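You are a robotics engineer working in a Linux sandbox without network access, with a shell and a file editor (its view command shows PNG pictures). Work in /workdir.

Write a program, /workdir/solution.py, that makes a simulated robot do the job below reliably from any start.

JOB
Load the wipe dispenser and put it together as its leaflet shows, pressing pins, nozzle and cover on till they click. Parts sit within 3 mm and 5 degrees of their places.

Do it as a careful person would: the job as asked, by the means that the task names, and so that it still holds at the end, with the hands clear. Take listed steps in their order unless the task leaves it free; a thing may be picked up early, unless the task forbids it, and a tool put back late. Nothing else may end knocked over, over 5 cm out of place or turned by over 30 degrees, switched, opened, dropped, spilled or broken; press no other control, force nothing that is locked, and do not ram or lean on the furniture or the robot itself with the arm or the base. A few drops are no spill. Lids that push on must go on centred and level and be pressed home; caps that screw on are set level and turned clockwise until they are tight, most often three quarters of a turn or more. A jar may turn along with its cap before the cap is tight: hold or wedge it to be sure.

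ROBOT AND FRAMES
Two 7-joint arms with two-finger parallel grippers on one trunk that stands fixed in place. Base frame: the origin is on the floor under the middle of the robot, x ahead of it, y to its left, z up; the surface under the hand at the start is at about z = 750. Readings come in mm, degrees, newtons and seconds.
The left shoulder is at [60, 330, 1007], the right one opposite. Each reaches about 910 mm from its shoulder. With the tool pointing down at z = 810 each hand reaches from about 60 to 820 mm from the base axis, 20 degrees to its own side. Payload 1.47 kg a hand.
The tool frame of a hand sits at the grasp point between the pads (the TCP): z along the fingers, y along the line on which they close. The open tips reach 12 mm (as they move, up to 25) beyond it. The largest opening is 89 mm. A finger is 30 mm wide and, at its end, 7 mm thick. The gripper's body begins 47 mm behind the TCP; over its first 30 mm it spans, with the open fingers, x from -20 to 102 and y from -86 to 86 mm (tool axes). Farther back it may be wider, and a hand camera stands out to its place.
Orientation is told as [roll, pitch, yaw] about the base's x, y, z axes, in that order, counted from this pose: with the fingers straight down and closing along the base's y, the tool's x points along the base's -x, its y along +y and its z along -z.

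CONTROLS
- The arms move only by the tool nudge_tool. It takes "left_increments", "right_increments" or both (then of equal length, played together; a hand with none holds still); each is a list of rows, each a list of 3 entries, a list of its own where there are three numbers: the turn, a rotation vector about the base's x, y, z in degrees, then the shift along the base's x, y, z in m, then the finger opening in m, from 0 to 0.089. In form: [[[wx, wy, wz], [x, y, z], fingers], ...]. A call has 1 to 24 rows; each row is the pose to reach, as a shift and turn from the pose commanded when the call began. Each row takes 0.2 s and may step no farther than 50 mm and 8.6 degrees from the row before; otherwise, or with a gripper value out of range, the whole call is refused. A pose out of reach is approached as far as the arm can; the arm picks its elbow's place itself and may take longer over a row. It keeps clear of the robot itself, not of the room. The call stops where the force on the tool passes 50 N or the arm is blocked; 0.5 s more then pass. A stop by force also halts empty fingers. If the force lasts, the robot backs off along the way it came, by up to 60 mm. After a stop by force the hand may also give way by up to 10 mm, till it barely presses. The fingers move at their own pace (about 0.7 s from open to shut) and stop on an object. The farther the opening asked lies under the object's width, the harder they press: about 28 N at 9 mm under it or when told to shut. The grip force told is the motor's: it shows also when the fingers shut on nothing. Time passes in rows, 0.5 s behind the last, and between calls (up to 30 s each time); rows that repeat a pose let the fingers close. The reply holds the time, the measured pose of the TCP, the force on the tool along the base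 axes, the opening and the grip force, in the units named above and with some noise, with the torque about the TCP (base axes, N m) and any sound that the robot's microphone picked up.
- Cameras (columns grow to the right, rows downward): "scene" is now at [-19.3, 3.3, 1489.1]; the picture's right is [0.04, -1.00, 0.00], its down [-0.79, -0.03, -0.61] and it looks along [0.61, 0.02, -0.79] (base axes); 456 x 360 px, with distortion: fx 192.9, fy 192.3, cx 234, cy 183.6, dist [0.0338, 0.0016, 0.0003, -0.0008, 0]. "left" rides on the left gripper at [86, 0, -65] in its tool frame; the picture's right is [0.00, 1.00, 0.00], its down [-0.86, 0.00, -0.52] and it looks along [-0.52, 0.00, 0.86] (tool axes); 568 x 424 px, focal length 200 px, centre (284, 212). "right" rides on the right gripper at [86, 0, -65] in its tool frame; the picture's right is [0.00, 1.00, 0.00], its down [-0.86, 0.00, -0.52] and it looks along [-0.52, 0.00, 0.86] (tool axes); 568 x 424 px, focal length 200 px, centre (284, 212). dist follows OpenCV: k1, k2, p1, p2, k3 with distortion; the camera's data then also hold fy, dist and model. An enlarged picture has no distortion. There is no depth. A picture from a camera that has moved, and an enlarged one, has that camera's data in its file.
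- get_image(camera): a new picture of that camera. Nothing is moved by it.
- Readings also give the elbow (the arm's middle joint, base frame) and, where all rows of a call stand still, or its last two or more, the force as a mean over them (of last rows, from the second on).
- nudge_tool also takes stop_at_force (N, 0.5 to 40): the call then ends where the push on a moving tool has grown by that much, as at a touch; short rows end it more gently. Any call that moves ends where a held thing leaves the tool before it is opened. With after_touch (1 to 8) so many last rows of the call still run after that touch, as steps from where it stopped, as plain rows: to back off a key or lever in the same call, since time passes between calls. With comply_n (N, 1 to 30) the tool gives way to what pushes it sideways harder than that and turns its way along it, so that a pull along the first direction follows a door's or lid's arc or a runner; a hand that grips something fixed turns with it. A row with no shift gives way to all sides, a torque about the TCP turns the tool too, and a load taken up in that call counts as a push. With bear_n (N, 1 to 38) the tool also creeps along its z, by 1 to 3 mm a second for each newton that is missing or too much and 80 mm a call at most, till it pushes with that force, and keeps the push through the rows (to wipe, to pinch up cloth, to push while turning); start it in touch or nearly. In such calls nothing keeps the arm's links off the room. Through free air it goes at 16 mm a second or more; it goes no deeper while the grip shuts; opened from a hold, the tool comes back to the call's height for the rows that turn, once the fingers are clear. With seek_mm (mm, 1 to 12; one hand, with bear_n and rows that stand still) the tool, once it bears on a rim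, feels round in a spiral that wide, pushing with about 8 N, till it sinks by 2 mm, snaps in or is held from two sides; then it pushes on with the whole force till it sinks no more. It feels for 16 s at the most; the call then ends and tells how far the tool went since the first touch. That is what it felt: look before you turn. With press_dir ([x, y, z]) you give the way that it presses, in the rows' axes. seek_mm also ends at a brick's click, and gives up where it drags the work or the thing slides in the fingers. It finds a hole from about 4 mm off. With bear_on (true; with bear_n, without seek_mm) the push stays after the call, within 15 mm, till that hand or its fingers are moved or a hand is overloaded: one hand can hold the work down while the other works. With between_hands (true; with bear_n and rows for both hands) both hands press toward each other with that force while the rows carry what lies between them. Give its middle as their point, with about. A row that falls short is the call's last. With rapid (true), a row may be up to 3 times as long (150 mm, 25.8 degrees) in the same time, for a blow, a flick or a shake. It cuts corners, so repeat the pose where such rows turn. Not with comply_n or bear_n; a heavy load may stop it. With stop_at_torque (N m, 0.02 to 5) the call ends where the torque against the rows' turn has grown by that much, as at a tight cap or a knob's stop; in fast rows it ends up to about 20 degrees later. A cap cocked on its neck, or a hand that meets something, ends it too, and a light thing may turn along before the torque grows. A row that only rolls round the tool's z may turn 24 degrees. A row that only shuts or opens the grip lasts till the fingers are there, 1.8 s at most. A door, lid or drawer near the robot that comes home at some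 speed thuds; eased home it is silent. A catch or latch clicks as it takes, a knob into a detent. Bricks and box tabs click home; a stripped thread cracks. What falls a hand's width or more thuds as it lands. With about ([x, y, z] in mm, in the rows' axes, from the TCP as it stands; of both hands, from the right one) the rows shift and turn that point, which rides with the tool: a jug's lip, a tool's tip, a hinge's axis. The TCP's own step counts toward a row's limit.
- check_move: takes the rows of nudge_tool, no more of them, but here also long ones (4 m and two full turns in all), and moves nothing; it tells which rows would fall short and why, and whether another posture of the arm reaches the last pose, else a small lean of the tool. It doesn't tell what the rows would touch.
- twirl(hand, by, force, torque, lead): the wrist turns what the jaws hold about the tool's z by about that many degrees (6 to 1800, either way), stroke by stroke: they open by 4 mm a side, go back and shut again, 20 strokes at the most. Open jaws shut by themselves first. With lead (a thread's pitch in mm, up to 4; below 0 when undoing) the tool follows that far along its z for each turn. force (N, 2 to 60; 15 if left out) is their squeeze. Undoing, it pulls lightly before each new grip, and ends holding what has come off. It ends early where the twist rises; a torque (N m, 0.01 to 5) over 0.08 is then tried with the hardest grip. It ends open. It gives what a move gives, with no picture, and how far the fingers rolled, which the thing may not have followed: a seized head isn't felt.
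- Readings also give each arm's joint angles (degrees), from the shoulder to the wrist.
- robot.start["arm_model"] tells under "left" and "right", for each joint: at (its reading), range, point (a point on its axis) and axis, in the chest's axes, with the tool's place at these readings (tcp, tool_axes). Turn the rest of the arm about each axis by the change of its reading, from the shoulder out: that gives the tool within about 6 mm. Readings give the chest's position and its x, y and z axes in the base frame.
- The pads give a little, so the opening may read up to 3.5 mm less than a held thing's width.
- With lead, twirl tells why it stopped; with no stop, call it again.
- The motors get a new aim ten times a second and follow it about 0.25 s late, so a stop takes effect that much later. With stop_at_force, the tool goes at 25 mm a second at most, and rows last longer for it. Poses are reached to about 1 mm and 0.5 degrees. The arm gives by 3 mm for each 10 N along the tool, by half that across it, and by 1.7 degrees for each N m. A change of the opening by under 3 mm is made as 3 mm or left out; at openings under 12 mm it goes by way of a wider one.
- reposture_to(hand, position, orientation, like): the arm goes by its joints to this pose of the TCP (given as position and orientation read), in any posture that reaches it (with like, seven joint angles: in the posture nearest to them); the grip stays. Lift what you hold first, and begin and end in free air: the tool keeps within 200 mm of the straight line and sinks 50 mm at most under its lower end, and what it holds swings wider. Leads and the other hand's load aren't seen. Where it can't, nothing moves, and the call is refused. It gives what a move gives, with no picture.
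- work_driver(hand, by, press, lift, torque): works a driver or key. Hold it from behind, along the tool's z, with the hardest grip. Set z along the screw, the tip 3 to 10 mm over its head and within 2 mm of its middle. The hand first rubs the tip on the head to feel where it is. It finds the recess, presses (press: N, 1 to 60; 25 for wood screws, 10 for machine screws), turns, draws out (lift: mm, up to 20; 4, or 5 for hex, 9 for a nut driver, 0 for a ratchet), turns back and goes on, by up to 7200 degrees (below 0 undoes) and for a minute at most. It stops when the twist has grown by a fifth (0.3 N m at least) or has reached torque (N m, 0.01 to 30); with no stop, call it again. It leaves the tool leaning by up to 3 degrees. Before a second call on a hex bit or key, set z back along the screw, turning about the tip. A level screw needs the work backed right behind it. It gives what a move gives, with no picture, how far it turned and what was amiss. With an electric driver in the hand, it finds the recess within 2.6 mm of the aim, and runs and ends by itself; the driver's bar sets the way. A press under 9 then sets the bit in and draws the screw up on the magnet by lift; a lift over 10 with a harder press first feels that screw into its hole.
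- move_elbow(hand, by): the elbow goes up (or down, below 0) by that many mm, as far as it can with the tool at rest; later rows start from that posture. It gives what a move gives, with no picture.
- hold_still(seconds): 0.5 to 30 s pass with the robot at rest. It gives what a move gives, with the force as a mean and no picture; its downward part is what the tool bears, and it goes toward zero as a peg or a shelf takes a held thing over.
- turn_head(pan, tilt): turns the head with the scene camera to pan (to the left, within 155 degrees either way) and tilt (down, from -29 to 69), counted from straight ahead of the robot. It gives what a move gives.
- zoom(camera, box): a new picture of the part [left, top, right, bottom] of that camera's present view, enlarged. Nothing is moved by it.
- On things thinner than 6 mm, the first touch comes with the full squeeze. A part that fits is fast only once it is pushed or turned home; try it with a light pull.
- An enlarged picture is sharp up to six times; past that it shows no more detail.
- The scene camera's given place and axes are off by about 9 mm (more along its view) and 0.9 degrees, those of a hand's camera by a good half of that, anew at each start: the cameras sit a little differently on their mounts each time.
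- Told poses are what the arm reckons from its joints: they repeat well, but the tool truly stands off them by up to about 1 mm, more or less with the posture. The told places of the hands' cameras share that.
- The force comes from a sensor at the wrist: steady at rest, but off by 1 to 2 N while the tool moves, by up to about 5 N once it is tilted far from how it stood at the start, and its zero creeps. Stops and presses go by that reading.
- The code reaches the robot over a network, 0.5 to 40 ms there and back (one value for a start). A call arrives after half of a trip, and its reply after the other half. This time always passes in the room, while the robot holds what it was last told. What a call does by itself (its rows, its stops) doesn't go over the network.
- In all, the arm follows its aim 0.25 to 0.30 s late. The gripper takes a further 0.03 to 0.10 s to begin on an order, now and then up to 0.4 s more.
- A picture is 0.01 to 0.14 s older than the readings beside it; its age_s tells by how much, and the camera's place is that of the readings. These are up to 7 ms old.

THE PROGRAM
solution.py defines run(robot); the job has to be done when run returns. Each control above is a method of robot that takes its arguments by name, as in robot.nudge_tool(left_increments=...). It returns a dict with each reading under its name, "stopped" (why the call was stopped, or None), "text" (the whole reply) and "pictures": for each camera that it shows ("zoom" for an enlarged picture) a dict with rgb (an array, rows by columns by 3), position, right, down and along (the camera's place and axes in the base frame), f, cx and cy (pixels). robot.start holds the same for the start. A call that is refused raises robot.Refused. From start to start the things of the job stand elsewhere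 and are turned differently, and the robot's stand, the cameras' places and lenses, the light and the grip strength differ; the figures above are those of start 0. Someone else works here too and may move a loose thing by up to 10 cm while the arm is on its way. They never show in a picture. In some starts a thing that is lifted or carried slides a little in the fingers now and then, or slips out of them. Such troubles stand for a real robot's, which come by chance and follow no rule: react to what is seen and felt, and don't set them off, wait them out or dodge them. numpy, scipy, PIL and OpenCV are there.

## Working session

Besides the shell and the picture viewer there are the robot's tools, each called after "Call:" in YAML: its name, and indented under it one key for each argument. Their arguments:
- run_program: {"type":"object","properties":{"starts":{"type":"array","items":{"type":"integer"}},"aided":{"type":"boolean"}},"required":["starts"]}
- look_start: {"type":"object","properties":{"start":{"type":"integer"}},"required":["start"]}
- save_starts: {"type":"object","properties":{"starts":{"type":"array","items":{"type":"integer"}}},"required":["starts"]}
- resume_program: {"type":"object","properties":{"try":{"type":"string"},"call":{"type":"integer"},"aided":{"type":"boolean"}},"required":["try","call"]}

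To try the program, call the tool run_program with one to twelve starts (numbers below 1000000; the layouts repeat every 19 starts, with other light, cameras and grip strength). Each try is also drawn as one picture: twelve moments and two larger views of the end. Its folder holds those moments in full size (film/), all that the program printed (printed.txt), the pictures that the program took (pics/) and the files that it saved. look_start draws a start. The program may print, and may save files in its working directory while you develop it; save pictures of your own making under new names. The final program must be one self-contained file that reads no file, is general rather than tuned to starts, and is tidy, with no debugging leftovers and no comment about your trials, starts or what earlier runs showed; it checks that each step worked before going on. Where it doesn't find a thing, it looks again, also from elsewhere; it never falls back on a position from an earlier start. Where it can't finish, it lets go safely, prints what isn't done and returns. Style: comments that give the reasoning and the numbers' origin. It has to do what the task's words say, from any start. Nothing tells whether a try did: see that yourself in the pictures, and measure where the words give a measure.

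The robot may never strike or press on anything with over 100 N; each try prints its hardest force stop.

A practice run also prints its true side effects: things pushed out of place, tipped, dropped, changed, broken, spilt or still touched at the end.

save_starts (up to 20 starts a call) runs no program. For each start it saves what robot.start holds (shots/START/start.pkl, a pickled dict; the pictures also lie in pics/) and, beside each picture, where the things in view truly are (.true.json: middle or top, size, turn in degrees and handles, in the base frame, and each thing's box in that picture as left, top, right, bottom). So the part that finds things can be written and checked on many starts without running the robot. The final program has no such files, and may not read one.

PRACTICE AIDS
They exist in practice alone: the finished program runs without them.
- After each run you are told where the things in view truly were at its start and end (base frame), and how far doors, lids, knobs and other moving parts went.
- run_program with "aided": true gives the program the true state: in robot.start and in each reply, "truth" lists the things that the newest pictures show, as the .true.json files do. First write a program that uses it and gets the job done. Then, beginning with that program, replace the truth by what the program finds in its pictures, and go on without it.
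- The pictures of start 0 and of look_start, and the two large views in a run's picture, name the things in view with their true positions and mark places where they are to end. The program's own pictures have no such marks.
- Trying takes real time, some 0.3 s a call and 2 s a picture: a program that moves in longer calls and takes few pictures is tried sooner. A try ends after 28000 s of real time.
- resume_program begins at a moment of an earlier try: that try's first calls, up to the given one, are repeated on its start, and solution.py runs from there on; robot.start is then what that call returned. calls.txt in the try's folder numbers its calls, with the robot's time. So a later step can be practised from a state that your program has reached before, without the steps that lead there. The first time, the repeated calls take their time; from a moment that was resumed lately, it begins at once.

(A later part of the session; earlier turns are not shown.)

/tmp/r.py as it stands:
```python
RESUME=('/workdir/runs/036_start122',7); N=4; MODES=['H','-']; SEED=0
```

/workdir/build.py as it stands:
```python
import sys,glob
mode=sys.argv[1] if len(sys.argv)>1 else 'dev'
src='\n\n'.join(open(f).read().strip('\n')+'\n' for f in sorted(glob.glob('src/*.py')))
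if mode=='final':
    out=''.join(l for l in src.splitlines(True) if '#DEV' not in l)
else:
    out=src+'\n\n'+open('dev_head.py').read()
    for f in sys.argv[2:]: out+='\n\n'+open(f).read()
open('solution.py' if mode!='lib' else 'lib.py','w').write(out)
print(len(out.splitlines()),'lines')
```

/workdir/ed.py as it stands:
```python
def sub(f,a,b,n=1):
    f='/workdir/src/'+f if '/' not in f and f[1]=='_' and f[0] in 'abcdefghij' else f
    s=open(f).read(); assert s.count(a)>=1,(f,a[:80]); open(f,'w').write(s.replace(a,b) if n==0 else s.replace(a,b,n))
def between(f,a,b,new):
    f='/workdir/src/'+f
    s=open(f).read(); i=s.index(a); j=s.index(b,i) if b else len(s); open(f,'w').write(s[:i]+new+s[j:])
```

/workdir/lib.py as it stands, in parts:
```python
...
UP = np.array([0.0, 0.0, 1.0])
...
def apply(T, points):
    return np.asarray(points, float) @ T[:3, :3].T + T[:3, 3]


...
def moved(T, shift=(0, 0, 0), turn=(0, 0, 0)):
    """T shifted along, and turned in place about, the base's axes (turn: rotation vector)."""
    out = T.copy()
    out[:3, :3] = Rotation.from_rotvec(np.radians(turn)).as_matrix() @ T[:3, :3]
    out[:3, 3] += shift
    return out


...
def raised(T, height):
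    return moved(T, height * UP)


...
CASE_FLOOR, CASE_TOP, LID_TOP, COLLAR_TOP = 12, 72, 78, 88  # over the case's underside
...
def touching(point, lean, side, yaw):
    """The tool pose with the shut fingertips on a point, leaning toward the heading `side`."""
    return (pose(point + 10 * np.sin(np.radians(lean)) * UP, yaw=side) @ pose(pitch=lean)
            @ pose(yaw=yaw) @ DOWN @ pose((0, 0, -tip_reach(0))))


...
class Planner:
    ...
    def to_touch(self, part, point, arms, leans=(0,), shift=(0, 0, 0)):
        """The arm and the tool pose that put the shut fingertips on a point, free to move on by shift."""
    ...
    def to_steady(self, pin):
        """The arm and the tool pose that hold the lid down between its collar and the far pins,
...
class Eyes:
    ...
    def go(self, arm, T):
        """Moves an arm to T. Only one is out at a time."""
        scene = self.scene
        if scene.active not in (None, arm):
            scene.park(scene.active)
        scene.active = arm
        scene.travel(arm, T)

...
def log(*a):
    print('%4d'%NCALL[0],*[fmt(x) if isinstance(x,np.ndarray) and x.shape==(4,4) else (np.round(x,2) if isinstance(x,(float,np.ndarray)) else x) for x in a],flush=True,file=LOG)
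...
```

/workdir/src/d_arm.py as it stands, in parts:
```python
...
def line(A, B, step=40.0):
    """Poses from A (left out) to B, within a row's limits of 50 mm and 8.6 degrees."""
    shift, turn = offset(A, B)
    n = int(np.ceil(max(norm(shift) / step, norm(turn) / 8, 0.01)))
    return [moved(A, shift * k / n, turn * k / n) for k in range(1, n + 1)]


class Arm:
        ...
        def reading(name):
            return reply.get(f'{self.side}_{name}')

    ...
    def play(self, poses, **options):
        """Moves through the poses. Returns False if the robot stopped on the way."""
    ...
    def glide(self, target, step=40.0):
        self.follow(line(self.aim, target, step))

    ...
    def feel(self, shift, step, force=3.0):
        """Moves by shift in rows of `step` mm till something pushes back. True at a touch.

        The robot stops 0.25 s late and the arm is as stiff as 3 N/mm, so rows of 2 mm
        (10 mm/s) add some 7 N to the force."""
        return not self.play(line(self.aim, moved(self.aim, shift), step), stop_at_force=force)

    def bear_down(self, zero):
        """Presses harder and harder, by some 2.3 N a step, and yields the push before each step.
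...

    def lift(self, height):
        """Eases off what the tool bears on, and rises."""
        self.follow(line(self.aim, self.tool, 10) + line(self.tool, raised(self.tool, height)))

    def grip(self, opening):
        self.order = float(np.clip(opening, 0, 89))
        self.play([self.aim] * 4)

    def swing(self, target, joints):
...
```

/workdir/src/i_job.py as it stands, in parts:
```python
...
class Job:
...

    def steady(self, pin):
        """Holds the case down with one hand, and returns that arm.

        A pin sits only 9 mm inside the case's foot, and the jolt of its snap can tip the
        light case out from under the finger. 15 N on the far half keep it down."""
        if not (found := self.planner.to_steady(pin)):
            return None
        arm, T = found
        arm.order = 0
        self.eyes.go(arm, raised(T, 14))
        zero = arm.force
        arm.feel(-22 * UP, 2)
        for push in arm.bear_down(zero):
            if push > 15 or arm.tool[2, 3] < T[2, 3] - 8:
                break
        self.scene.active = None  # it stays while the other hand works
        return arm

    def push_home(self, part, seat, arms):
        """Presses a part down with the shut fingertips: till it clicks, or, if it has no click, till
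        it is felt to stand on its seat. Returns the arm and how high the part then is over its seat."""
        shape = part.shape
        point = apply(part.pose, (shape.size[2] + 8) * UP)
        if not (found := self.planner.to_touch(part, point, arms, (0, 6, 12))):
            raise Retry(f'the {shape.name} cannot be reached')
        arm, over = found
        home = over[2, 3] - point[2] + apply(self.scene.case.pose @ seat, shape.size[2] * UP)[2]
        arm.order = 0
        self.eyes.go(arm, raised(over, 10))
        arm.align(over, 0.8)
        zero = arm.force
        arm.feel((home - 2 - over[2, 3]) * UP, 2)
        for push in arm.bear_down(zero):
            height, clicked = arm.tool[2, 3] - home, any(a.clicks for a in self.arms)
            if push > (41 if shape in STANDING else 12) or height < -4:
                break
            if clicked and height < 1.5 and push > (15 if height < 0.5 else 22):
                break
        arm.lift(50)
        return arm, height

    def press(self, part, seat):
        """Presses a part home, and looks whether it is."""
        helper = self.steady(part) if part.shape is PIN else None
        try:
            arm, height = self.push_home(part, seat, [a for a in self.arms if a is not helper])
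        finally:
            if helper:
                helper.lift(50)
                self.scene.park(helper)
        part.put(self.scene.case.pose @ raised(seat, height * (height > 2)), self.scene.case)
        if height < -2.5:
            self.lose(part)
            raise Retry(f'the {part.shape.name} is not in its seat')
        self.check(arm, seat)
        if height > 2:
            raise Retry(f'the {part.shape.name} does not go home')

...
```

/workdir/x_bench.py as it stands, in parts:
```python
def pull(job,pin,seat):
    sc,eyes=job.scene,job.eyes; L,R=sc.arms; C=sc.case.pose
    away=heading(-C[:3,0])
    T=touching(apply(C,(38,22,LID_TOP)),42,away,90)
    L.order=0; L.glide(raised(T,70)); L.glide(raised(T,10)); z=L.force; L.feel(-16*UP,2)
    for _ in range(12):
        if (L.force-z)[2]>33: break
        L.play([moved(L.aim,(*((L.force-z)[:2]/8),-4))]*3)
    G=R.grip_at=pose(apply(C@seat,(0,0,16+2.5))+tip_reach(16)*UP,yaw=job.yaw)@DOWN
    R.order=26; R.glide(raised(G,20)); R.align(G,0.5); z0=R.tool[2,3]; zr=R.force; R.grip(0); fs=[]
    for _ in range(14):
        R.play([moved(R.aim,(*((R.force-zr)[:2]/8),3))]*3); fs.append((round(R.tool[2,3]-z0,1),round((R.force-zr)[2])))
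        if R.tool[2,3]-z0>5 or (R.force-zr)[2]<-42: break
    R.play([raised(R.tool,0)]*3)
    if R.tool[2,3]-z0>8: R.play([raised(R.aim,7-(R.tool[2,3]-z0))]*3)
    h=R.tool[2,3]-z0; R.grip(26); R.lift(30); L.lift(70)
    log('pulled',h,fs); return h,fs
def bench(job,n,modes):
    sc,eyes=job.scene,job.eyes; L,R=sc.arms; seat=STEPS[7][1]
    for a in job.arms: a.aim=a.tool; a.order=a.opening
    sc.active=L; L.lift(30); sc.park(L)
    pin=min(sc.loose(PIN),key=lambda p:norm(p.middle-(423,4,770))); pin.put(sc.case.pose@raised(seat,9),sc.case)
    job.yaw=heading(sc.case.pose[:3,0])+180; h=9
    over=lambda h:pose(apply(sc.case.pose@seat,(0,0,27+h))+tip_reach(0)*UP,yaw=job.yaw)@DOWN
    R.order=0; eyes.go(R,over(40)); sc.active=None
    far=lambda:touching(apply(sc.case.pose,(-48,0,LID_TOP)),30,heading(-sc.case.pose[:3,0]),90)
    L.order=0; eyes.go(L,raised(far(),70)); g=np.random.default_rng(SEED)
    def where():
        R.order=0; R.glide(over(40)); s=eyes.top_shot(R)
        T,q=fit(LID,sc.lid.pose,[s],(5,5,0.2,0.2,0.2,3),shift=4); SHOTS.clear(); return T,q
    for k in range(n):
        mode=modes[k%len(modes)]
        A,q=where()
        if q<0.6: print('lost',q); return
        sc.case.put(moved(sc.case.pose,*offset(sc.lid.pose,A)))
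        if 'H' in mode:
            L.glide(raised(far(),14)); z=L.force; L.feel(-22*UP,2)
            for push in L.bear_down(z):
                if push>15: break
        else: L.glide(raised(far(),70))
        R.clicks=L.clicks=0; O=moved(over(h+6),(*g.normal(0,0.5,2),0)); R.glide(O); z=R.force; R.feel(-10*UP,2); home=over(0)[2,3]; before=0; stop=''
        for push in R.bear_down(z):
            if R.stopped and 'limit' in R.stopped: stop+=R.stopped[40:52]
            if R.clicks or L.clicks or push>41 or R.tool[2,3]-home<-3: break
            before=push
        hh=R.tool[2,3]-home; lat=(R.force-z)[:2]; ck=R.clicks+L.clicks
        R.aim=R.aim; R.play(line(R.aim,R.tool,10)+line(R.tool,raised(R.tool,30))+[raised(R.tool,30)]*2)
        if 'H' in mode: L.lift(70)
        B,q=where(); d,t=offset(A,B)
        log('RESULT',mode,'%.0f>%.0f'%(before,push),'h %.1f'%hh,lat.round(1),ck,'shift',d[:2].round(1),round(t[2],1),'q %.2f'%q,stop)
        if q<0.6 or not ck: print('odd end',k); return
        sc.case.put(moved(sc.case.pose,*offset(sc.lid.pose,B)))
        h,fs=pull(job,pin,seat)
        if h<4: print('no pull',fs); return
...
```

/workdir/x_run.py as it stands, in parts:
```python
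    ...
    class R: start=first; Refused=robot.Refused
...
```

```bash
cd /workdir && grep -v " press \|^left\|^right\|^chest" runs/039*/log.txt | cut -c1-190 | tail -40
```

```text
 414      . l 3  [499.3 20.6 936.3 | 29.9 0.0 -179.6] F [-1.16 -1.34  1.1 ] w 0.0 22.4 q [21, 7, 6, 120, 38, 45, 2] 
 415      . r 3  [529.8 -114.7 915.7 | 0.2 0.1 90.3] F [-0.1  -0.54 -0.14] w 0.0 20.9 q [25, 12, 0, 111, 0, 58, 114] 
 417      . l 4  [498.5 20.2 880.7 | 29.9 0.0 -179.6] F [-0.94 -1.06  0.67] w 0.0 23.1 q [27, 12, 1, 123, 44, 39, -5] 
 418      . l 11 {'stop_at_force': 3.0} [498.8 20.0 863.7 | 29.9 0.0 -179.6] F [-1.3 -1.   1.4] w 0.0 22.6 q [27, 14, 1, 123, 46, 37, -7] stopped in row 11 (left hand): the force on the tool
 419      . l 3  [499.1 19.9 863.7 | 30.0 0.1 -179.6] F [-1.88 -0.55  4.25] w 0.0 23.3 q [27, 14, 2, 123, 46, 37, -7] 
 420      . l 3  [499.0 19.9 863.6 | 30.1 0.1 -179.6] F [-2.09  0.01  7.07] w 0.0 22.0 q [27, 14, 2, 123, 46, 37, -7] 
 421      . l 3  [499.0 20.0 863.5 | 30.2 0.3 -179.6] F [-0.95 -1.47  9.26] w 0.0 22.4 q [27, 14, 2, 123, 46, 37, -8] 
 422      . l 3  [498.9 20.0 863.5 | 30.3 0.4 -179.6] F [-0.46 -1.4  11.89] w 0.0 22.3 q [27, 14, 2, 123, 47, 37, -8] 
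 423      . l 3  [498.9 20.0 863.4 | 30.5 0.4 -179.6] F [-1.28 -2.17 14.67] w 0.0 22.6 q [27, 14, 2, 123, 47, 37, -8] 
 424      . l 3  [498.9 20.1 863.4 | 30.6 0.5 -179.6] F [-1.06 -1.88 17.44] w 0.0 22.0 q [27, 14, 2, 123, 47, 36, -9] 
 425      . r 3  [528.7 -115.6 891.2 | 0.2 0.1 90.3] F [-0.31 -0.96 -0.22] w 0.0 20.6 q [25, 13, 0, 113, 0, 54, 114] 
 426      . r 5 {'stop_at_force': 3.0} [529.3 -115.5 884.6 | 0.2 0.1 90.3] F [-0.4 -0.5  0.2] w 0.0 20.6 q [25, 14, 0, 114, 0, 53, 114] stopped in row 5 (right hand): the force on the tool c
 427      . r 3  [529.7 -115.5 884.5 | 0.1 0.0 90.3] F [-0.97 -1.29  3.3 ] w 0.0 22.6 q [25, 14, 0, 114, 0, 53, 114] 
 428      . r 3  [528.7 -115.5 883.4 | -0.1 -0.0 90.3] F [-0.26 -1.27  4.32] w 0.0 21.5 q [25, 14, 0, 114, 0, 52, 114] 
 429      . r 3  [529.2 -115.8 881.9 | -0.1 -0.1 90.3] F [-0.26 -0.58  5.  ] w 0.0 21.6 q [25, 14, 0, 114, 0, 52, 114] 
 430      . r 3  [529.6 -115.5 881.7 | -0.1 -0.0 90.3] F [-1.34 -1.77  7.69] w 0.0 21.9 q [25, 14, 0, 114, 0, 52, 114] 
 431      . r 3  [529.0 -115.8 881.0 | -0.3 -0.1 90.3] F [ 0.24 -0.95  9.26] w 0.0 22.0 q [25, 14, 0, 114, 0, 51, 114] 
 432      . r 3  [529.3 -115.8 880.6 | -0.3 -0.2 90.3] F [-0.54 -1.2  11.34] w 0.0 21.7 q [25, 14, 0, 114, 0, 51, 114] 
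 433      . r 3  [529.1 -115.8 880.2 | -0.4 -0.2 90.3] F [-0.78 -1.78 14.2 ] w 0.0 22.1 q [25, 14, 0, 114, 0, 51, 114] 
 434      . r 3  [529.0 -115.7 879.8 | -0.6 -0.2 90.2] F [-0.25 -2.16 15.7 ] w 0.0 21.5 q [25, 14, 0, 115, 0, 51, 114] 
 435      . r 3  [529.1 -115.7 879.3 | -0.7 -0.2 90.2] F [-1.05 -2.8  18.4 ] w 0.0 22.3 q [25, 14, 0, 115, 0, 51, 114] 
 436      . r 3  [529.3 -115.8 878.7 | -0.8 -0.3 90.3] F [-1.03 -2.25 20.13] w 0.0 22.1 q [25, 14, 0, 115, 0, 50, 114] 
 437      . r 3  [529.1 -115.9 874.8 | -0.7 -0.3 90.3] F [ 0.15 -1.24 16.93] w 0.0 21.5 q [25, 14, 0, 115, 0, 50, 114]  heard: snap
 438      . r 5  [528.9 -115.8 905.5 | -0.7 -0.3 90.3] F [-0.34 -0.87  0.43] w 0.0 21.1 q [25, 12, 0, 113, 0, 54, 114] 
 439      . l 6  [503.1 18.3 944.8 | 31.1 0.9 -179.5] F [-1.21 -0.92  1.16] w 0.0 22.8 q [26, 6, 0, 120, 40, 45, 1] 
 439 time_s: 558.7
head pan, tilt: [0.3, 58.1]
Traceback (most recent call last):
  File "solution.py", line 2296, in run
    try: job=restore(robot,*RESUME); bench(job,N,MODES); print('DONE')
                                     ~~~~~^^^^^^^^^^^^^
  File "solution.py", line 2288, in bench
    if 'H' in mode: L.lift(70)
                    ~~~~~~^^^^
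  File "solution.py", line 752, in lift
    self.follow(line(self.aim, self.tool, 10) + line(self.tool, raised(self.tool, height)))
    ~~~~~~~~~~~^^^^^^^^^^^^^^^^^^^^^^^^^^^^^^^^^^^^^^^^^^^^^^^^^^^^^^^^^^^^^^^^^^^^^^^^^^^^
  File "solution.py", line 711, in follow
    raise Retry(f'the {self.side} arm fell short by {norm(shift):.0f} mm')
<run_path>.Retry: the left arm fell short by 12 mm
```

```bash
cd /workdir && python3 - <<'E'
from ed import *
between('d_arm.py',"    def lift(self, height):","    def grip(self",'''    def lift(self, height):
        """Eases off what the tool bears on, and rises. A stop of the other arm may have eased
        it off already, so the aim is then taken anew from the reading."""
        clear = raised(self.tool, height)
        self.play(line(self.aim, self.tool, 10) + line(self.tool, clear) + [clear] * 2)
        self.aim = self.tool

''')
between('i_job.py',"    def steady(self, pin):","    def push_home(",'''    def steady(self, pin):
        """Lays one hand's shut fingertips on the lid, ready to hold it down. Returns that arm."""
        if not (found := self.planner.to_steady(pin)):
            return None
        arm, T = found
        arm.order = 0
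        self.eyes.go(arm, raised(T, 14))
        arm.feel(-20 * UP, 2)
        self.scene.active = None  # it stays while the other hand works
        return arm

''')
sub('i_job.py',"def push_home(self, part, seat, arms):","def push_home(self, part, seat, helper):")
sub('i_job.py',"""        if not (found := self.planner.to_touch(part, point, arms, (0, 6, 12))):
""","""        arms = [a for a in self.arms if a is not helper]
        if not (found := self.planner.to_touch(part, point, arms, (0, 6, 12))):
""")
sub('i_job.py',"""        zero = arm.force
        arm.feel((home - 2 - over[2, 3]) * UP, 2)
        for push in arm.bear_down(zero):
""","""        zero = arm.force
        arm.feel((home - 2 - over[2, 3]) * UP, 2)
        if helper:  # only now, as a stop at a touch takes the push off both hands
            helper.bear(15)
        for push in arm.bear_down(zero):
""")
sub('i_job.py',"self.push_home(part, seat, [a for a in self.arms if a is not helper])","self.push_home(part, seat, helper)")
sub('i_job.py','''        """Presses a part home, and looks whether it is."""
''','''        """Presses a part home, and looks whether it is.

        A pin sits only 9 mm inside the case's foot, where the jolt of its snap can tip the
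        light case out from under the finger. So the other hand holds the far half down."""
''')
sub('d_arm.py',"    def lift(self, height):",'''    def bear(self, force):
        """From a light touch, presses on till it bears with about that force, and stays so."""
        level = self.tool[2, 3]
        for push in self.bear_down(self.force):
            if push > force or self.tool[2, 3] < level - 5:
                break

    def lift(self, height):''')
sub('/workdir/x_bench.py',"""            L.glide(raised(far(),14)); z=L.force; L.feel(-22*UP,2)
            for push in L.bear_down(z):
                if push>15: break
""","""            L.glide(raised(far(),14)); L.feel(-22*UP,2)
""")
sub('/workdir/x_bench.py',"before=0; stop=''\n","before=0; stop=''\n        if 'H' in mode: L.bear(15)\n")
sub('/workdir/x_bench.py',"""    for _ in range(12):
        if (L.force-z)[2]>33: break
        L.play([moved(L.aim,(*((L.force-z)[:2]/8),-4))]*3)
""","")
sub('/workdir/x_bench.py',"R.grip(0); fs=[]\n","""R.grip(0); fs=[]
    for _ in range(12):
        if (L.force-z)[2]>33: break
        L.play([moved(L.aim,(*((L.force-z)[:2]/8),-4))]*3)
""")
E
python3 build.py dev x_run.py x_bench.py /tmp/r.py
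```

```text
2308 lines
```

Call:
resume_program:
  try: "036_start122"
  call: 437

```text
start 122: the program ran to its end; ended at 591 s after 59 calls; force stops 0; side effects: none; picture: runs/040_start122/film.png
truly, at the start (base frame, mm): moisture pad middle [560.0, 175.0, 775.0], turned -90.0 degrees; wipe refill middle [460.0, 175.0, 770.0], turned -90.0 degrees; wipe refill middle [324.0, 265.0, 770.0], turned 68.0 degrees; weight plate middle [291.0, -109.0, 768.0], turned 88.0 degrees; side window middle [455.0, 326.0, 792.0], turned 0.0 degrees; side window middle [455.0, 286.0, 792.0], turned 0.0 degrees; dispenser lid middle [550.0, -265.0, 773.0], turned -90.0 degrees; corner pin middle [423.0, 4.0, 770.0], turned -59.0 degrees; corner pin middle [418.0, -235.0, 770.0], turned -144.0 degrees; corner pin middle [402.0, -307.0, 770.0], turned -47.0 degrees; corner pin middle [348.0, -183.0, 770.0], turned -114.0 degrees; nozzle middle [403.0, -144.0, 770.0], turned 114.0 degrees; nozzle cover middle [473.0, -402.0, 775.0], turned -66.0 degrees; dispenser case middle [500.0, -40.0, 798.0], turned -90.0 degrees; dispenser parts board middle [455.0, -40.0, 764.0], turned -90.0 degrees; dispenser leaflet middle [721.0, 0.0, 883.0], turned -90.0 degrees
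truly, at the end (base frame, mm): wipe refill middle [502.0, -40.0, 808.0], turned -90.0 degrees; weight plate middle [501.0, -41.0, 823.0], turned 90.0 degrees; side window middle [537.0, -40.0, 804.0], turned -90.0 degrees; side window middle [464.0, -40.0, 804.0], turned -90.0 degrees; dispenser lid middle [500.0, -40.0, 839.0], turned -90.0 degrees; corner pin middle [529.0, -115.0, 847.0], turned 64.0 degrees; corner pin middle [418.0, -235.0, 770.0], turned -144.0 degrees; corner pin middle [402.0, -307.0, 770.0], turned -47.0 degrees; corner pin middle [348.0, -183.0, 770.0], turned -114.0 degrees; nozzle middle [403.0, -144.0, 770.0], turned 114.0 degrees; nozzle cover middle [473.0, -402.0, 775.0], turned -66.0 degrees; dispenser case middle [500.0, -40.0, 798.0], turned -90.0 degrees; dispenser parts board middle [455.0, -40.0, 764.0], turned -90.0 degrees; dispenser leaflet middle [721.0, 0.0, 883.0], turned -90.0 degrees; wet wipe middle [728.0, -286.0, 759.0], its own corners [[740.0, -267.0, 756.0], [775.0, -245.0, 753.0], [680.0, -333.0, 772.0], [688.0, -345.0, 750.0]], 27% lying open; navy bottle middle [863.0, -237.0, 834.0], turned -98.0 degrees
FAILED Retry('the right arm fell short by 6 mm')
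```

```bash
cd /workdir && grep -v " press \|^left\|^right\|^chest" runs/040*/log.txt | sed -E 's/ q \[[^]]*\]//; s/ +/ /g' | cut -c1-150 | tail -48 | head -38
```

```text
 437 . r 3 [529.0 -115.6 875.0 | -1.0 -0.3 90.3] F [ 0.4 -0.72 16.59] w 0.0 22.4 heard: snap
 438 . r 5 [528.2 -115.7 905.6 | -1.0 -0.4 90.3] F [-0.43 -0.89 0.48] w 0.0 20.6 
 439 . l 6 [498.7 20.4 933.5 | 30.7 0.5 -179.6] F [-1.19 -0.79 1.33] w 0.0 22.8 
 440 . r 3 [527.9 -115.6 916.3 | 0.1 0.1 90.3] F [-0.23 -0.71 0.08] w 0.0 20.5 
 441 RESULT H 21>17 h -0.8 [0.7 0.1] 1 shift [0.1 0.1] 0.1 q 0.92 
 442 . l 5 [522.0 -59.9 932.5 | 42.5 0.1 -179.6] F [-1.65 3.74 -1.65] w 0.0 23.3 
 443 . l 4 [521.6 -62.6 875.9 | 42.0 0.1 -179.8] F [-0.98 -1.35 0.7 ] w 0.0 22.3 
 444 . l 8 {'stop_at_force': 3.0} [522.3 -63.3 863.3 | 42.0 0.1 -179.8] F [-1. -1.9 1.3] w 0.0 22.0 stopped in row 8 (left hand): the force on the too
 445 . r 3 [527.7 -115.3 888.3 | 0.1 0.1 90.3] F [-0.03 -0.98 -0.01] w 26.0 0.1 
 446 . r 3 [528.8 -115.8 868.6 | 0.1 0.1 90.3] F [-0.11 -0.71 -0.06] w 26.0 0.2 
 447 . r 5 [528.7 -115.2 868.0 | 0.1 -0.0 90.4] F [-0.35 -0.96 -0.05] w 26.0 0.0 
 448 . r 4 [528.9 -115.4 868.0 | 0.1 -0.0 90.4] F [ 0.27 -1.09 -0.1 ] w 16.1 28.0 
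 449 . l 3 [522.4 -63.3 862.8 | 42.1 0.3 -179.8] F [-0.52 -2.99 5.31] w 0.0 22.7 
 450 . l 3 [523.4 -64.0 861.6 | 42.2 0.5 -179.8] F [-0.15 -3.39 8.98] w 0.0 22.9 
 451 . l 3 [523.5 -64.1 861.5 | 42.4 0.5 -179.9] F [-2.74 -1.34 15.34] w 0.0 22.9 
 452 . l 3 [523.6 -64.2 861.5 | 42.6 0.5 180.0] F [-5.11 0.6 21.43] w 0.0 22.6 
 453 . l 3 [523.6 -64.2 861.4 | 42.7 0.6 180.0] F [-6.19 2.06 27.24] w 0.0 22.7 
 454 . l 3 [523.7 -64.2 861.4 | 42.9 0.6 179.9] F [-7.4 2.33 32.85] w 0.0 22.6 
 455 . l 3 [523.7 -64.2 861.3 | 43.0 0.7 179.9] F [-8.69 3.89 38.72] w 0.0 22.4 
 456 . r 3 [528.8 -115.4 868.0 | -0.1 -0.0 90.4] F [ 5.04 -0.17 -5.35] w 16.1 27.3 
 457 . r 3 [528.8 -115.4 868.1 | 0.0 -0.0 90.4] F [ 5.45 0.57 -9.5 ] w 16.1 27.8 
 458 . r 3 [528.3 -115.3 869.8 | 0.0 -0.0 90.4] F [ 6.12 1.02 -11.39] w 16.1 27.6 
 459 . r 3 [528.9 -115.2 877.9 | 0.3 0.2 90.4] F [-0.44 -2.8 -4.75] w 16.1 27.8 
 460 . r 3 [528.8 -115.2 877.9 | 0.2 0.3 90.4] F [ 0.68 -1.99 -2.33] w 16.1 28.2 
 461 . r 3 [528.8 -115.2 877.9 | 0.2 0.3 90.4] F [-0.63 -2.73 3.51] w 16.1 28.4 
 462 . r 4 [528.8 -115.3 878.1 | 0.3 0.4 90.4] F [-0.39 -1.21 -0.23] w 25.5 0.1 
 463 . r 4 [528.5 -115.7 907.9 | 0.3 0.4 90.4] F [-0.63 -1. 0.33] w 25.5 0.1 
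 464 . l 7 [522.5 -62.9 927.6 | 42.9 0.2 -179.8] F [-0.36 0.4 -8.42] w 0.0 22.1 
 464 pulled 9.9 [(np.float64(0.0), -5), (np.float64(0.1), -9), (np.float64(1.8), -11), (np.float64(9.9), -5)]
 465 . r 3 [532.3 -115.6 920.8 | -0.3 -1.0 90.3] F [-0.27 -4.3 7.01] w 0.0 22.8 
 465 time_s: 591.0
head pan, tilt: [0.3, 58.1]
Traceback (most recent call last):
 File "solution.py", line 2304, in run
 try: job=restore(robot,*RESUME); bench(job,N,MODES); print('DONE')
 ~~~~~^^^^^^^^^^^^^
 File "solution.py", line 2282, in bench
 A,q=where()
```

```bash
cd /workdir && python3 - <<'E'
from ed import *
f='/workdir/x_bench.py'
sub(f,"T=touching(apply(C,(38,22,LID_TOP)),42,away,90)","T=touching(apply(C,(0,0,COLLAR_TOP+0))+20*C[:3,0]*0,35,away,90); T=moved(T,19*C[:3,0]+10*C[:3,1])")
sub(f,"L.order=0; L.glide(raised(T,70)); L.glide(raised(T,10))","L.order=0; L.glide(raised(T,10))")
sub(f,"R.grip(26); R.lift(30); L.lift(70)","R.grip(26); R.lift(15); L.lift(10); L.glide(moved(L.aim,-60*C[:3,0]+10*UP))")
sub(f,"else: L.glide(raised(far(),70))","else: L.glide(raised(far(),30))")
sub(f,"if 'H' in mode: L.lift(70)","if 'H' in mode: L.lift(30)")
sub(f,"eyes.go(L,raised(far(),70))","eyes.go(L,raised(far(),30))")
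sub(f,"log('pulled',h,fs)","log('pulled',h,min(f[1] for f in fs))")
sub(f,"R.aim=R.aim; R.play(line(R.aim,R.tool,10)+line(R.tool,raised(R.tool,30))+[raised(R.tool,30)]*2)","R.lift(30)")
sub(f,"if (L.force-z)[2]>33: break","if (L.force-z)[2]>28: break")
E
echo "RESUME=('/workdir/runs/036_start122',7); N=60; MODES=['H','-']; SEED=0" > /tmp/r.py;python3 build.py dev x_run.py x_bench.py /tmp/r.py
```

```text
2308 lines
```

Call:
resume_program:
  try: "036_start122"
  call: 437

```text
start 122: the program ran to its end; ended at 679 s after 134 calls; force stops 0; side effects: none; picture: runs/041_start122/film.png
truly, at the start (base frame, mm): moisture pad middle [560.0, 175.0, 775.0], turned -90.0 degrees; wipe refill middle [460.0, 175.0, 770.0], turned -90.0 degrees; wipe refill middle [324.0, 265.0, 770.0], turned 68.0 degrees; weight plate middle [291.0, -109.0, 768.0], turned 88.0 degrees; side window middle [455.0, 326.0, 792.0], turned 0.0 degrees; side window middle [455.0, 286.0, 792.0], turned 0.0 degrees; dispenser lid middle [550.0, -265.0, 773.0], turned -90.0 degrees; corner pin middle [423.0, 4.0, 770.0], turned -59.0 degrees; corner pin middle [418.0, -235.0, 770.0], turned -144.0 degrees; corner pin middle [402.0, -307.0, 770.0], turned -47.0 degrees; corner pin middle [348.0, -183.0, 770.0], turned -114.0 degrees; nozzle middle [403.0, -144.0, 770.0], turned 114.0 degrees; nozzle cover middle [473.0, -402.0, 775.0], turned -66.0 degrees; dispenser case middle [500.0, -40.0, 798.0], turned -90.0 degrees; dispenser parts board middle [455.0, -40.0, 764.0], turned -90.0 degrees; dispenser leaflet middle [721.0, 0.0, 883.0], turned -90.0 degrees
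truly, at the end (base frame, mm): wipe refill middle [502.0, -40.0, 808.0], turned -90.0 degrees; weight plate middle [501.0, -41.0, 823.0], turned 90.0 degrees; side window middle [537.0, -41.0, 804.0], turned -89.0 degrees; side window middle [464.0, -41.0, 804.0], turned -90.0 degrees; dispenser lid middle [501.0, -40.0, 839.0], turned -90.0 degrees; corner pin middle [530.0, -115.0, 837.0], turned 63.0 degrees; corner pin middle [418.0, -235.0, 770.0], turned -144.0 degrees; corner pin middle [402.0, -307.0, 770.0], turned -47.0 degrees; corner pin middle [348.0, -183.0, 770.0], turned -114.0 degrees; nozzle middle [403.0, -144.0, 770.0], turned 114.0 degrees; nozzle cover middle [473.0, -402.0, 775.0], turned -66.0 degrees; dispenser case middle [501.0, -40.0, 798.0], turned -90.0 degrees; dispenser parts board middle [455.0, -40.0, 764.0], turned -90.0 degrees; dispenser leaflet middle [721.0, 0.0, 883.0], turned -90.0 degrees; wet wipe middle [728.0, -286.0, 759.0], its own corners [[740.0, -267.0, 756.0], [775.0, -245.0, 753.0], [680.0, -333.0, 772.0], [688.0, -345.0, 750.0]], 27% lying open; navy bottle lid middle [845.0, -366.0, 922.0], turned to -0.0 degrees (shut 0.0, open 150.0)
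truly, parts that move: navy bottle lid turns from 0 (shut) to 150 (open) degrees: -0 at the start, -0 to -0 on the way, -0 at the end
odd end 2
DONE
```

```bash
cd /workdir; grep "RESULT\|pulled" runs/041*/log.txt;  grep -v " press \|^left\|^right\|^chest" runs/041*/log.txt | sed -E 's/ q \[[^]]*\]//; s/ +/ /g' | cut -c1-130 | tail -52 | grep -v " \. l "
```

```text
 441 RESULT H 20>17 h -1.0 [1.4 0. ] 1 shift [0.2 0. ] 0.0 q 0.93 
 463 pulled 11.0 -13
 484 RESULT - 23>21 h -0.3 [ 1.6 -7.9] 1 shift [-0.1  0.6] 0.1 q 0.93 
 504 pulled 9.6 -12
 540 RESULT H 38>42 h -1.2 [-3.1 -2.6] 0 shift [-0.2  0.1] 0.0 q 0.93 
 489 . r 4 [529.0 -114.7 868.6 | -0.0 0.1 90.4] F [ 0.2 -0.81 0.5 ] w 16.1 27.4 
 495 . r 3 [528.9 -114.8 868.6 | -0.2 0.1 90.4] F [ 4.99 -0.21 -4.94] w 16.1 27.7 
 496 . r 3 [529.0 -114.8 868.6 | -0.0 0.1 90.4] F [ 5.91 0.64 -9.4 ] w 16.1 27.9 
 497 . r 3 [528.8 -115.0 870.2 | -0.0 0.1 90.4] F [ 6.44 0.9 -11.39] w 16.1 28.0 
 498 . r 3 [529.2 -114.8 878.1 | 0.3 0.4 90.4] F [-0.55 -2.59 -4.98] w 16.1 27.9 
 499 . r 3 [529.1 -114.7 878.1 | 0.1 0.4 90.4] F [ 0.33 -2.12 -1.66] w 16.1 28.1 
 500 . r 3 [529.2 -114.7 878.1 | 0.1 0.5 90.4] F [-0.99 -2.8 4.19] w 16.1 28.1 
 501 . r 4 [529.4 -114.9 878.1 | 0.3 0.5 90.4] F [-0.51 -0.86 0.34] w 25.5 0.0 
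 502 . r 4 [528.7 -115.1 893.0 | 0.3 0.5 90.4] F [-0.68 -0.6 0.48] w 25.5 0.0 
 504 pulled 9.6 -12
 505 . r 3 [529.5 -114.5 916.1 | -0.2 -0.0 90.4] F [-0.6 -0.64 0.45] w 0.0 22.7 
 509 . r 3 [529.4 -115.2 891.7 | -0.1 -0.0 90.4] F [-0.27 -0.62 -0.32] w 0.0 22.9 
 510 . r 5 {'stop_at_force': 3.0} [529.6 -115.1 884.8 | -0.1 -0.0 90.4] F [-0.3 -0.7 0.4] w 0.0 22.4 stopped in row 5 (right hand)
 517 . r 3 [529.7 -115.0 884.7 | -0.3 -0.0 90.4] F [-0.21 -1.04 2.74] w 0.0 22.0 
 518 . r 3 [529.6 -115.1 883.5 | -0.4 -0.0 90.4] F [ 0.01 -1.2 4.55] w 0.0 21.7 
 519 . r 3 [529.0 -115.1 882.1 | -0.4 -0.1 90.4] F [ 0.25 -0.46 4.39] w 0.0 22.7 
 520 . r 3 [529.8 -115.3 881.5 | -0.4 -0.1 90.4] F [-0.32 -0.45 6.69] w 0.0 21.7 
 521 . r 3 [529.4 -115.3 881.0 | -0.6 -0.2 90.4] F [ 0.1 -0.76 8.78] w 0.0 22.2 
 522 . r 3 [529.4 -115.3 880.6 | -0.7 -0.2 90.4] F [-0.21 -0.88 11.13] w 0.0 21.8 
 523 . r 3 [529.5 -115.2 880.1 | -0.8 -0.2 90.4] F [-0.22 -1.2 13.03] w 0.0 21.7 
 524 . r 3 [529.7 -115.1 879.8 | -0.9 -0.2 90.4] F [-0.56 -1.68 15.57] w 0.0 22.8 
 525 . r 3 [529.6 -115.3 879.4 | -1.0 -0.3 90.4] F [-0.56 -1.1 17.75] w 0.0 22.0 
 526 . r 3 [529.8 -115.2 879.2 | -1.1 -0.4 90.4] F [-0.92 -1.13 19.46] w 0.0 22.4 
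 527 . r 3 [529.3 -115.4 875.0 | -1.1 -0.4 90.4] F [ 1.6 -0.73 16.1 ] w 0.0 21.9 
 528 . r 3 [529.4 -115.3 874.9 | -1.1 -0.4 90.4] F [-1.37 -1.83 20.05] w 0.0 22.2 
 529 . r 3 [529.4 -115.3 874.9 | -1.2 -0.4 90.4] F [-1.28 -2.41 22.88] w 0.0 21.9 
 530 . r 3 [529.3 -115.4 874.9 | -1.5 -0.5 90.4] F [-0.7 -1.63 25.14] w 0.0 21.9 
 531 . r 3 [529.3 -115.4 874.8 | -1.5 -0.5 90.4] F [-2.34 -2.17 28.54] w 0.0 21.9 
 532 . r 3 [529.2 -115.4 874.8 | -1.7 -0.6 90.4] F [-1.92 -2.61 31.03] w 0.0 22.6 
 533 . r 3 [529.2 -115.4 874.8 | -1.8 -0.6 90.4] F [-0.77 -2.65 32.22] w 0.0 22.5 
 534 . r 3 [529.1 -115.4 874.8 | -1.9 -0.7 90.4] F [-2.05 -1.99 35.21] w 0.0 21.4 
 535 . r 3 [529.1 -115.4 874.7 | -2.1 -0.7 90.4] F [-1.74 -2.4 37.8 ] w 0.0 22.0 
 536 . r 3 [529.1 -115.4 874.7 | -2.1 -0.7 90.4] F [-3.4 -3.26 41.27] w 0.0 21.7 
 537 . r 7 [528.9 -115.8 905.3 | -2.1 -0.7 90.4] F [-0.15 -0.8 0.84] w 0.0 22.8 
 539 . r 3 [529.7 -114.2 915.3 | -0.2 -0.2 90.4] F [-0.35 -0.7 0.26] w 0.0 22.4 
 540 RESULT H 38>42 h -1.2 [-3.1 -2.6] 0 shift [-0.2 0.1] 0.0 q 0.93 
```

```bash
cd /workdir && ls && wc -l src/*.py && cat build.py && cat x_run.py && cat x_bench.py
```

```text
build.py
cal0.py
cal1.py
cal_l0.npy
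cal_r0.npy
col.py
dev_head.py
ed.py
hv.py
kin0.py
lg.sh
lib.py
lib0.py
mont.py
pics
pk.py
res.sh
runs
shots
sm.sh
solution.py
src
src_v024
src_v035
start0
t1.py
t_M.py
t_col.py
t_dbg.py
t_det.py
t_end.py
t_flat.py
t_flat2.py
t_hunt.py
t_jolt.py
t_plan.py
t_rand.py
t_slip.py
t_snap.py
t_spot.py
t_steady.py
tr.sh
v.py
vw.py
x_bench.py
x_drop.py
x_jolt.py
x_run.py
x_survey.py
x_t.py
    84 src/a_base.py
   255 src/b_shapes.py
   232 src/c_vision.py
   226 src/d_arm.py
   173 src/e_scene.py
   192 src/f_find.py
   291 src/g_plan.py
   256 src/h_eyes.py
   459 src/i_job.py
  2168 total
import sys,glob
mode=sys.argv[1] if len(sys.argv)>1 else 'dev'
src='\n\n'.join(open(f).read().strip('\n')+'\n' for f in sorted(glob.glob('src/*.py')))
if mode=='final':
    out=''.join(l for l in src.splitlines(True) if '#DEV' not in l)
else:
    out=src+'\n\n'+open('dev_head.py').read()
    for f in sys.argv[2:]: out+='\n\n'+open(f).read()
open('solution.py' if mode!='lib' else 'lib.py','w').write(out)
print(len(out.splitlines()),'lines')
def save(job,k):
    sc=job.scene
    st=dict(arms=[dict(mount=a.mount,aim=a.aim,order=a.order) for a in job.arms],board=sc.board,
        parts=[(p.shape.name,p.local,p.holder is not None) for p in sc.parts],active=sc.active and sc.active.side,k=k,ncall=NCALL[0],start={x:v for x,v in START[0].items() if x!='truth'} if k<=0 else None)
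    pickle.dump(st,open('state%02d.pkl'%k,'wb'))
    log('STATE',k)
START=[None]
def restore(robot,path,k):
    st=pickle.load(open(f'{path}/state{k:02d}.pkl','rb')); first=pickle.load(open(f'{path}/state00.pkl','rb'))['start']
    class R: start=first; Refused=robot.Refused
    job=Job(R); now=robot.hold_still(seconds=0.5); START[0]=first; sc=job.scene
    SH={v.name:v for v in globals().values() if isinstance(v,Shape)}
    for a,d in zip(job.arms,st['arms']): a.robot=robot; a.note(now); a.__dict__.update(d)
    sc.board=st['board']
    for n,T,inside in st['parts']:
        p=Part(SH[n],T); sc.parts.append(p)
        if n=='case': sc.case=p
        if inside: p.holder=sc.case
        if inside and n=='lid': sc.lid=p
    sc.active={a.side:a for a in job.arms}.get(st['active']); NCALL[0]=st['ncall']+1
    job.todo=job.todo[max(k,0):]
    return job
RESUME=None; LAST=13
def hook(job,k): pass
def run(robot):
    job=None
    try:
        if RESUME: job=restore(robot,*RESUME)
        else:
            START[0]=robot.start; job=Job(robot)
            job.persist(job.eyes.prepare); save(job,-1)
        if not RESUME or RESUME[1]<0: job.persist(job.secure)
        while 13-len(job.todo)<LAST:
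            save(job,13-len(job.todo)); hook(job,13-len(job.todo)); job.persist(job.step)
        save(job,LAST)
        job.persist(job.withdraw)
        print('DONE')
    except Exception as e: traceback.print_exc(file=LOG); print('FAILED at',job and 13-len(job.todo),repr(e)[:100])
    log('real',time.time()-T0); dump()
def pull(job,pin,seat):
    sc,eyes=job.scene,job.eyes; L,R=sc.arms; C=sc.case.pose
    away=heading(-C[:3,0])
    T=touching(apply(C,(0,0,COLLAR_TOP+0))+20*C[:3,0]*0,35,away,90); T=moved(T,19*C[:3,0]+10*C[:3,1])
    L.order=0; L.glide(raised(T,10)); z=L.force; L.feel(-16*UP,2)
    G=R.grip_at=pose(apply(C@seat,(0,0,16+2.5))+tip_reach(16)*UP,yaw=job.yaw)@DOWN
    R.order=26; R.glide(raised(G,20)); R.align(G,0.5); z0=R.tool[2,3]; zr=R.force; R.grip(0); fs=[]
    for _ in range(12):
        if (L.force-z)[2]>28: break
        L.play([moved(L.aim,(*((L.force-z)[:2]/8),-4))]*3)
    for _ in range(14):
        R.play([moved(R.aim,(*((R.force-zr)[:2]/8),3))]*3); fs.append((round(R.tool[2,3]-z0,1),round((R.force-zr)[2])))
        if R.tool[2,3]-z0>5 or (R.force-zr)[2]<-42: break
    R.play([raised(R.tool,0)]*3)
    if R.tool[2,3]-z0>8: R.play([raised(R.aim,7-(R.tool[2,3]-z0))]*3)
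    h=R.tool[2,3]-z0; R.grip(26); R.lift(15); L.lift(10); L.glide(moved(L.aim,-60*C[:3,0]+10*UP))
    log('pulled',h,min(f[1] for f in fs)); return h,fs
def bench(job,n,modes):
    sc,eyes=job.scene,job.eyes; L,R=sc.arms; seat=STEPS[7][1]
    for a in job.arms: a.aim=a.tool; a.order=a.opening
    sc.active=L; L.lift(30); sc.park(L)
    pin=min(sc.loose(PIN),key=lambda p:norm(p.middle-(423,4,770))); pin.put(sc.case.pose@raised(seat,9),sc.case)
    job.yaw=heading(sc.case.pose[:3,0])+180; h=9
    over=lambda h:pose(apply(sc.case.pose@seat,(0,0,27+h))+tip_reach(0)*UP,yaw=job.yaw)@DOWN
    R.order=0; eyes.go(R,over(40)); sc.active=None
    far=lambda:touching(apply(sc.case.pose,(-48,0,LID_TOP)),30,heading(-sc.case.pose[:3,0]),90)
    L.order=0; eyes.go(L,raised(far(),30)); g=np.random.default_rng(SEED)
    def where():
        R.order=0; R.glide(over(40)); s=eyes.top_shot(R)
        T,q=fit(LID,sc.lid.pose,[s],(5,5,0.2,0.2,0.2,3),shift=4); SHOTS.clear(); return T,q
    for k in range(n):
        mode=modes[k%len(modes)]
        A,q=where()
        if q<0.6: print('lost',q); return
        sc.case.put(moved(sc.case.pose,*offset(sc.lid.pose,A)))
        if 'H' in mode:
            L.glide(raised(far(),14)); L.feel(-22*UP,2)
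        else: L.glide(raised(far(),30))
        R.clicks=L.clicks=0; O=moved(over(h+6),(*g.normal(0,0.5,2),0)); R.glide(O); z=R.force; R.feel(-10*UP,2); home=over(0)[2,3]; before=0; stop=''
        if 'H' in mode: L.bear(15)
        for push in R.bear_down(z):
            if R.stopped and 'limit' in R.stopped: stop+=R.stopped[40:52]
            if R.clicks or L.clicks or push>41 or R.tool[2,3]-home<-3: break
            before=push
        hh=R.tool[2,3]-home; lat=(R.force-z)[:2]; ck=R.clicks+L.clicks
        R.lift(30)
        if 'H' in mode: L.lift(30)
        B,q=where(); d,t=offset(A,B)
        log('RESULT',mode,'%.0f>%.0f'%(before,push),'h %.1f'%hh,lat.round(1),ck,'shift',d[:2].round(1),round(t[2],1),'q %.2f'%q,stop)
        if q<0.6 or not ck: print('odd end',k); return
        sc.case.put(moved(sc.case.pose,*offset(sc.lid.pose,B)))
        h,fs=pull(job,pin,seat)
        if h<4: print('no pull',fs); return
def run(robot):
    try: job=restore(robot,*RESUME); bench(job,N,MODES); print('DONE')
    except Exception as e: traceback.print_exc(file=LOG); print('FAILED',repr(e)[:100])
```

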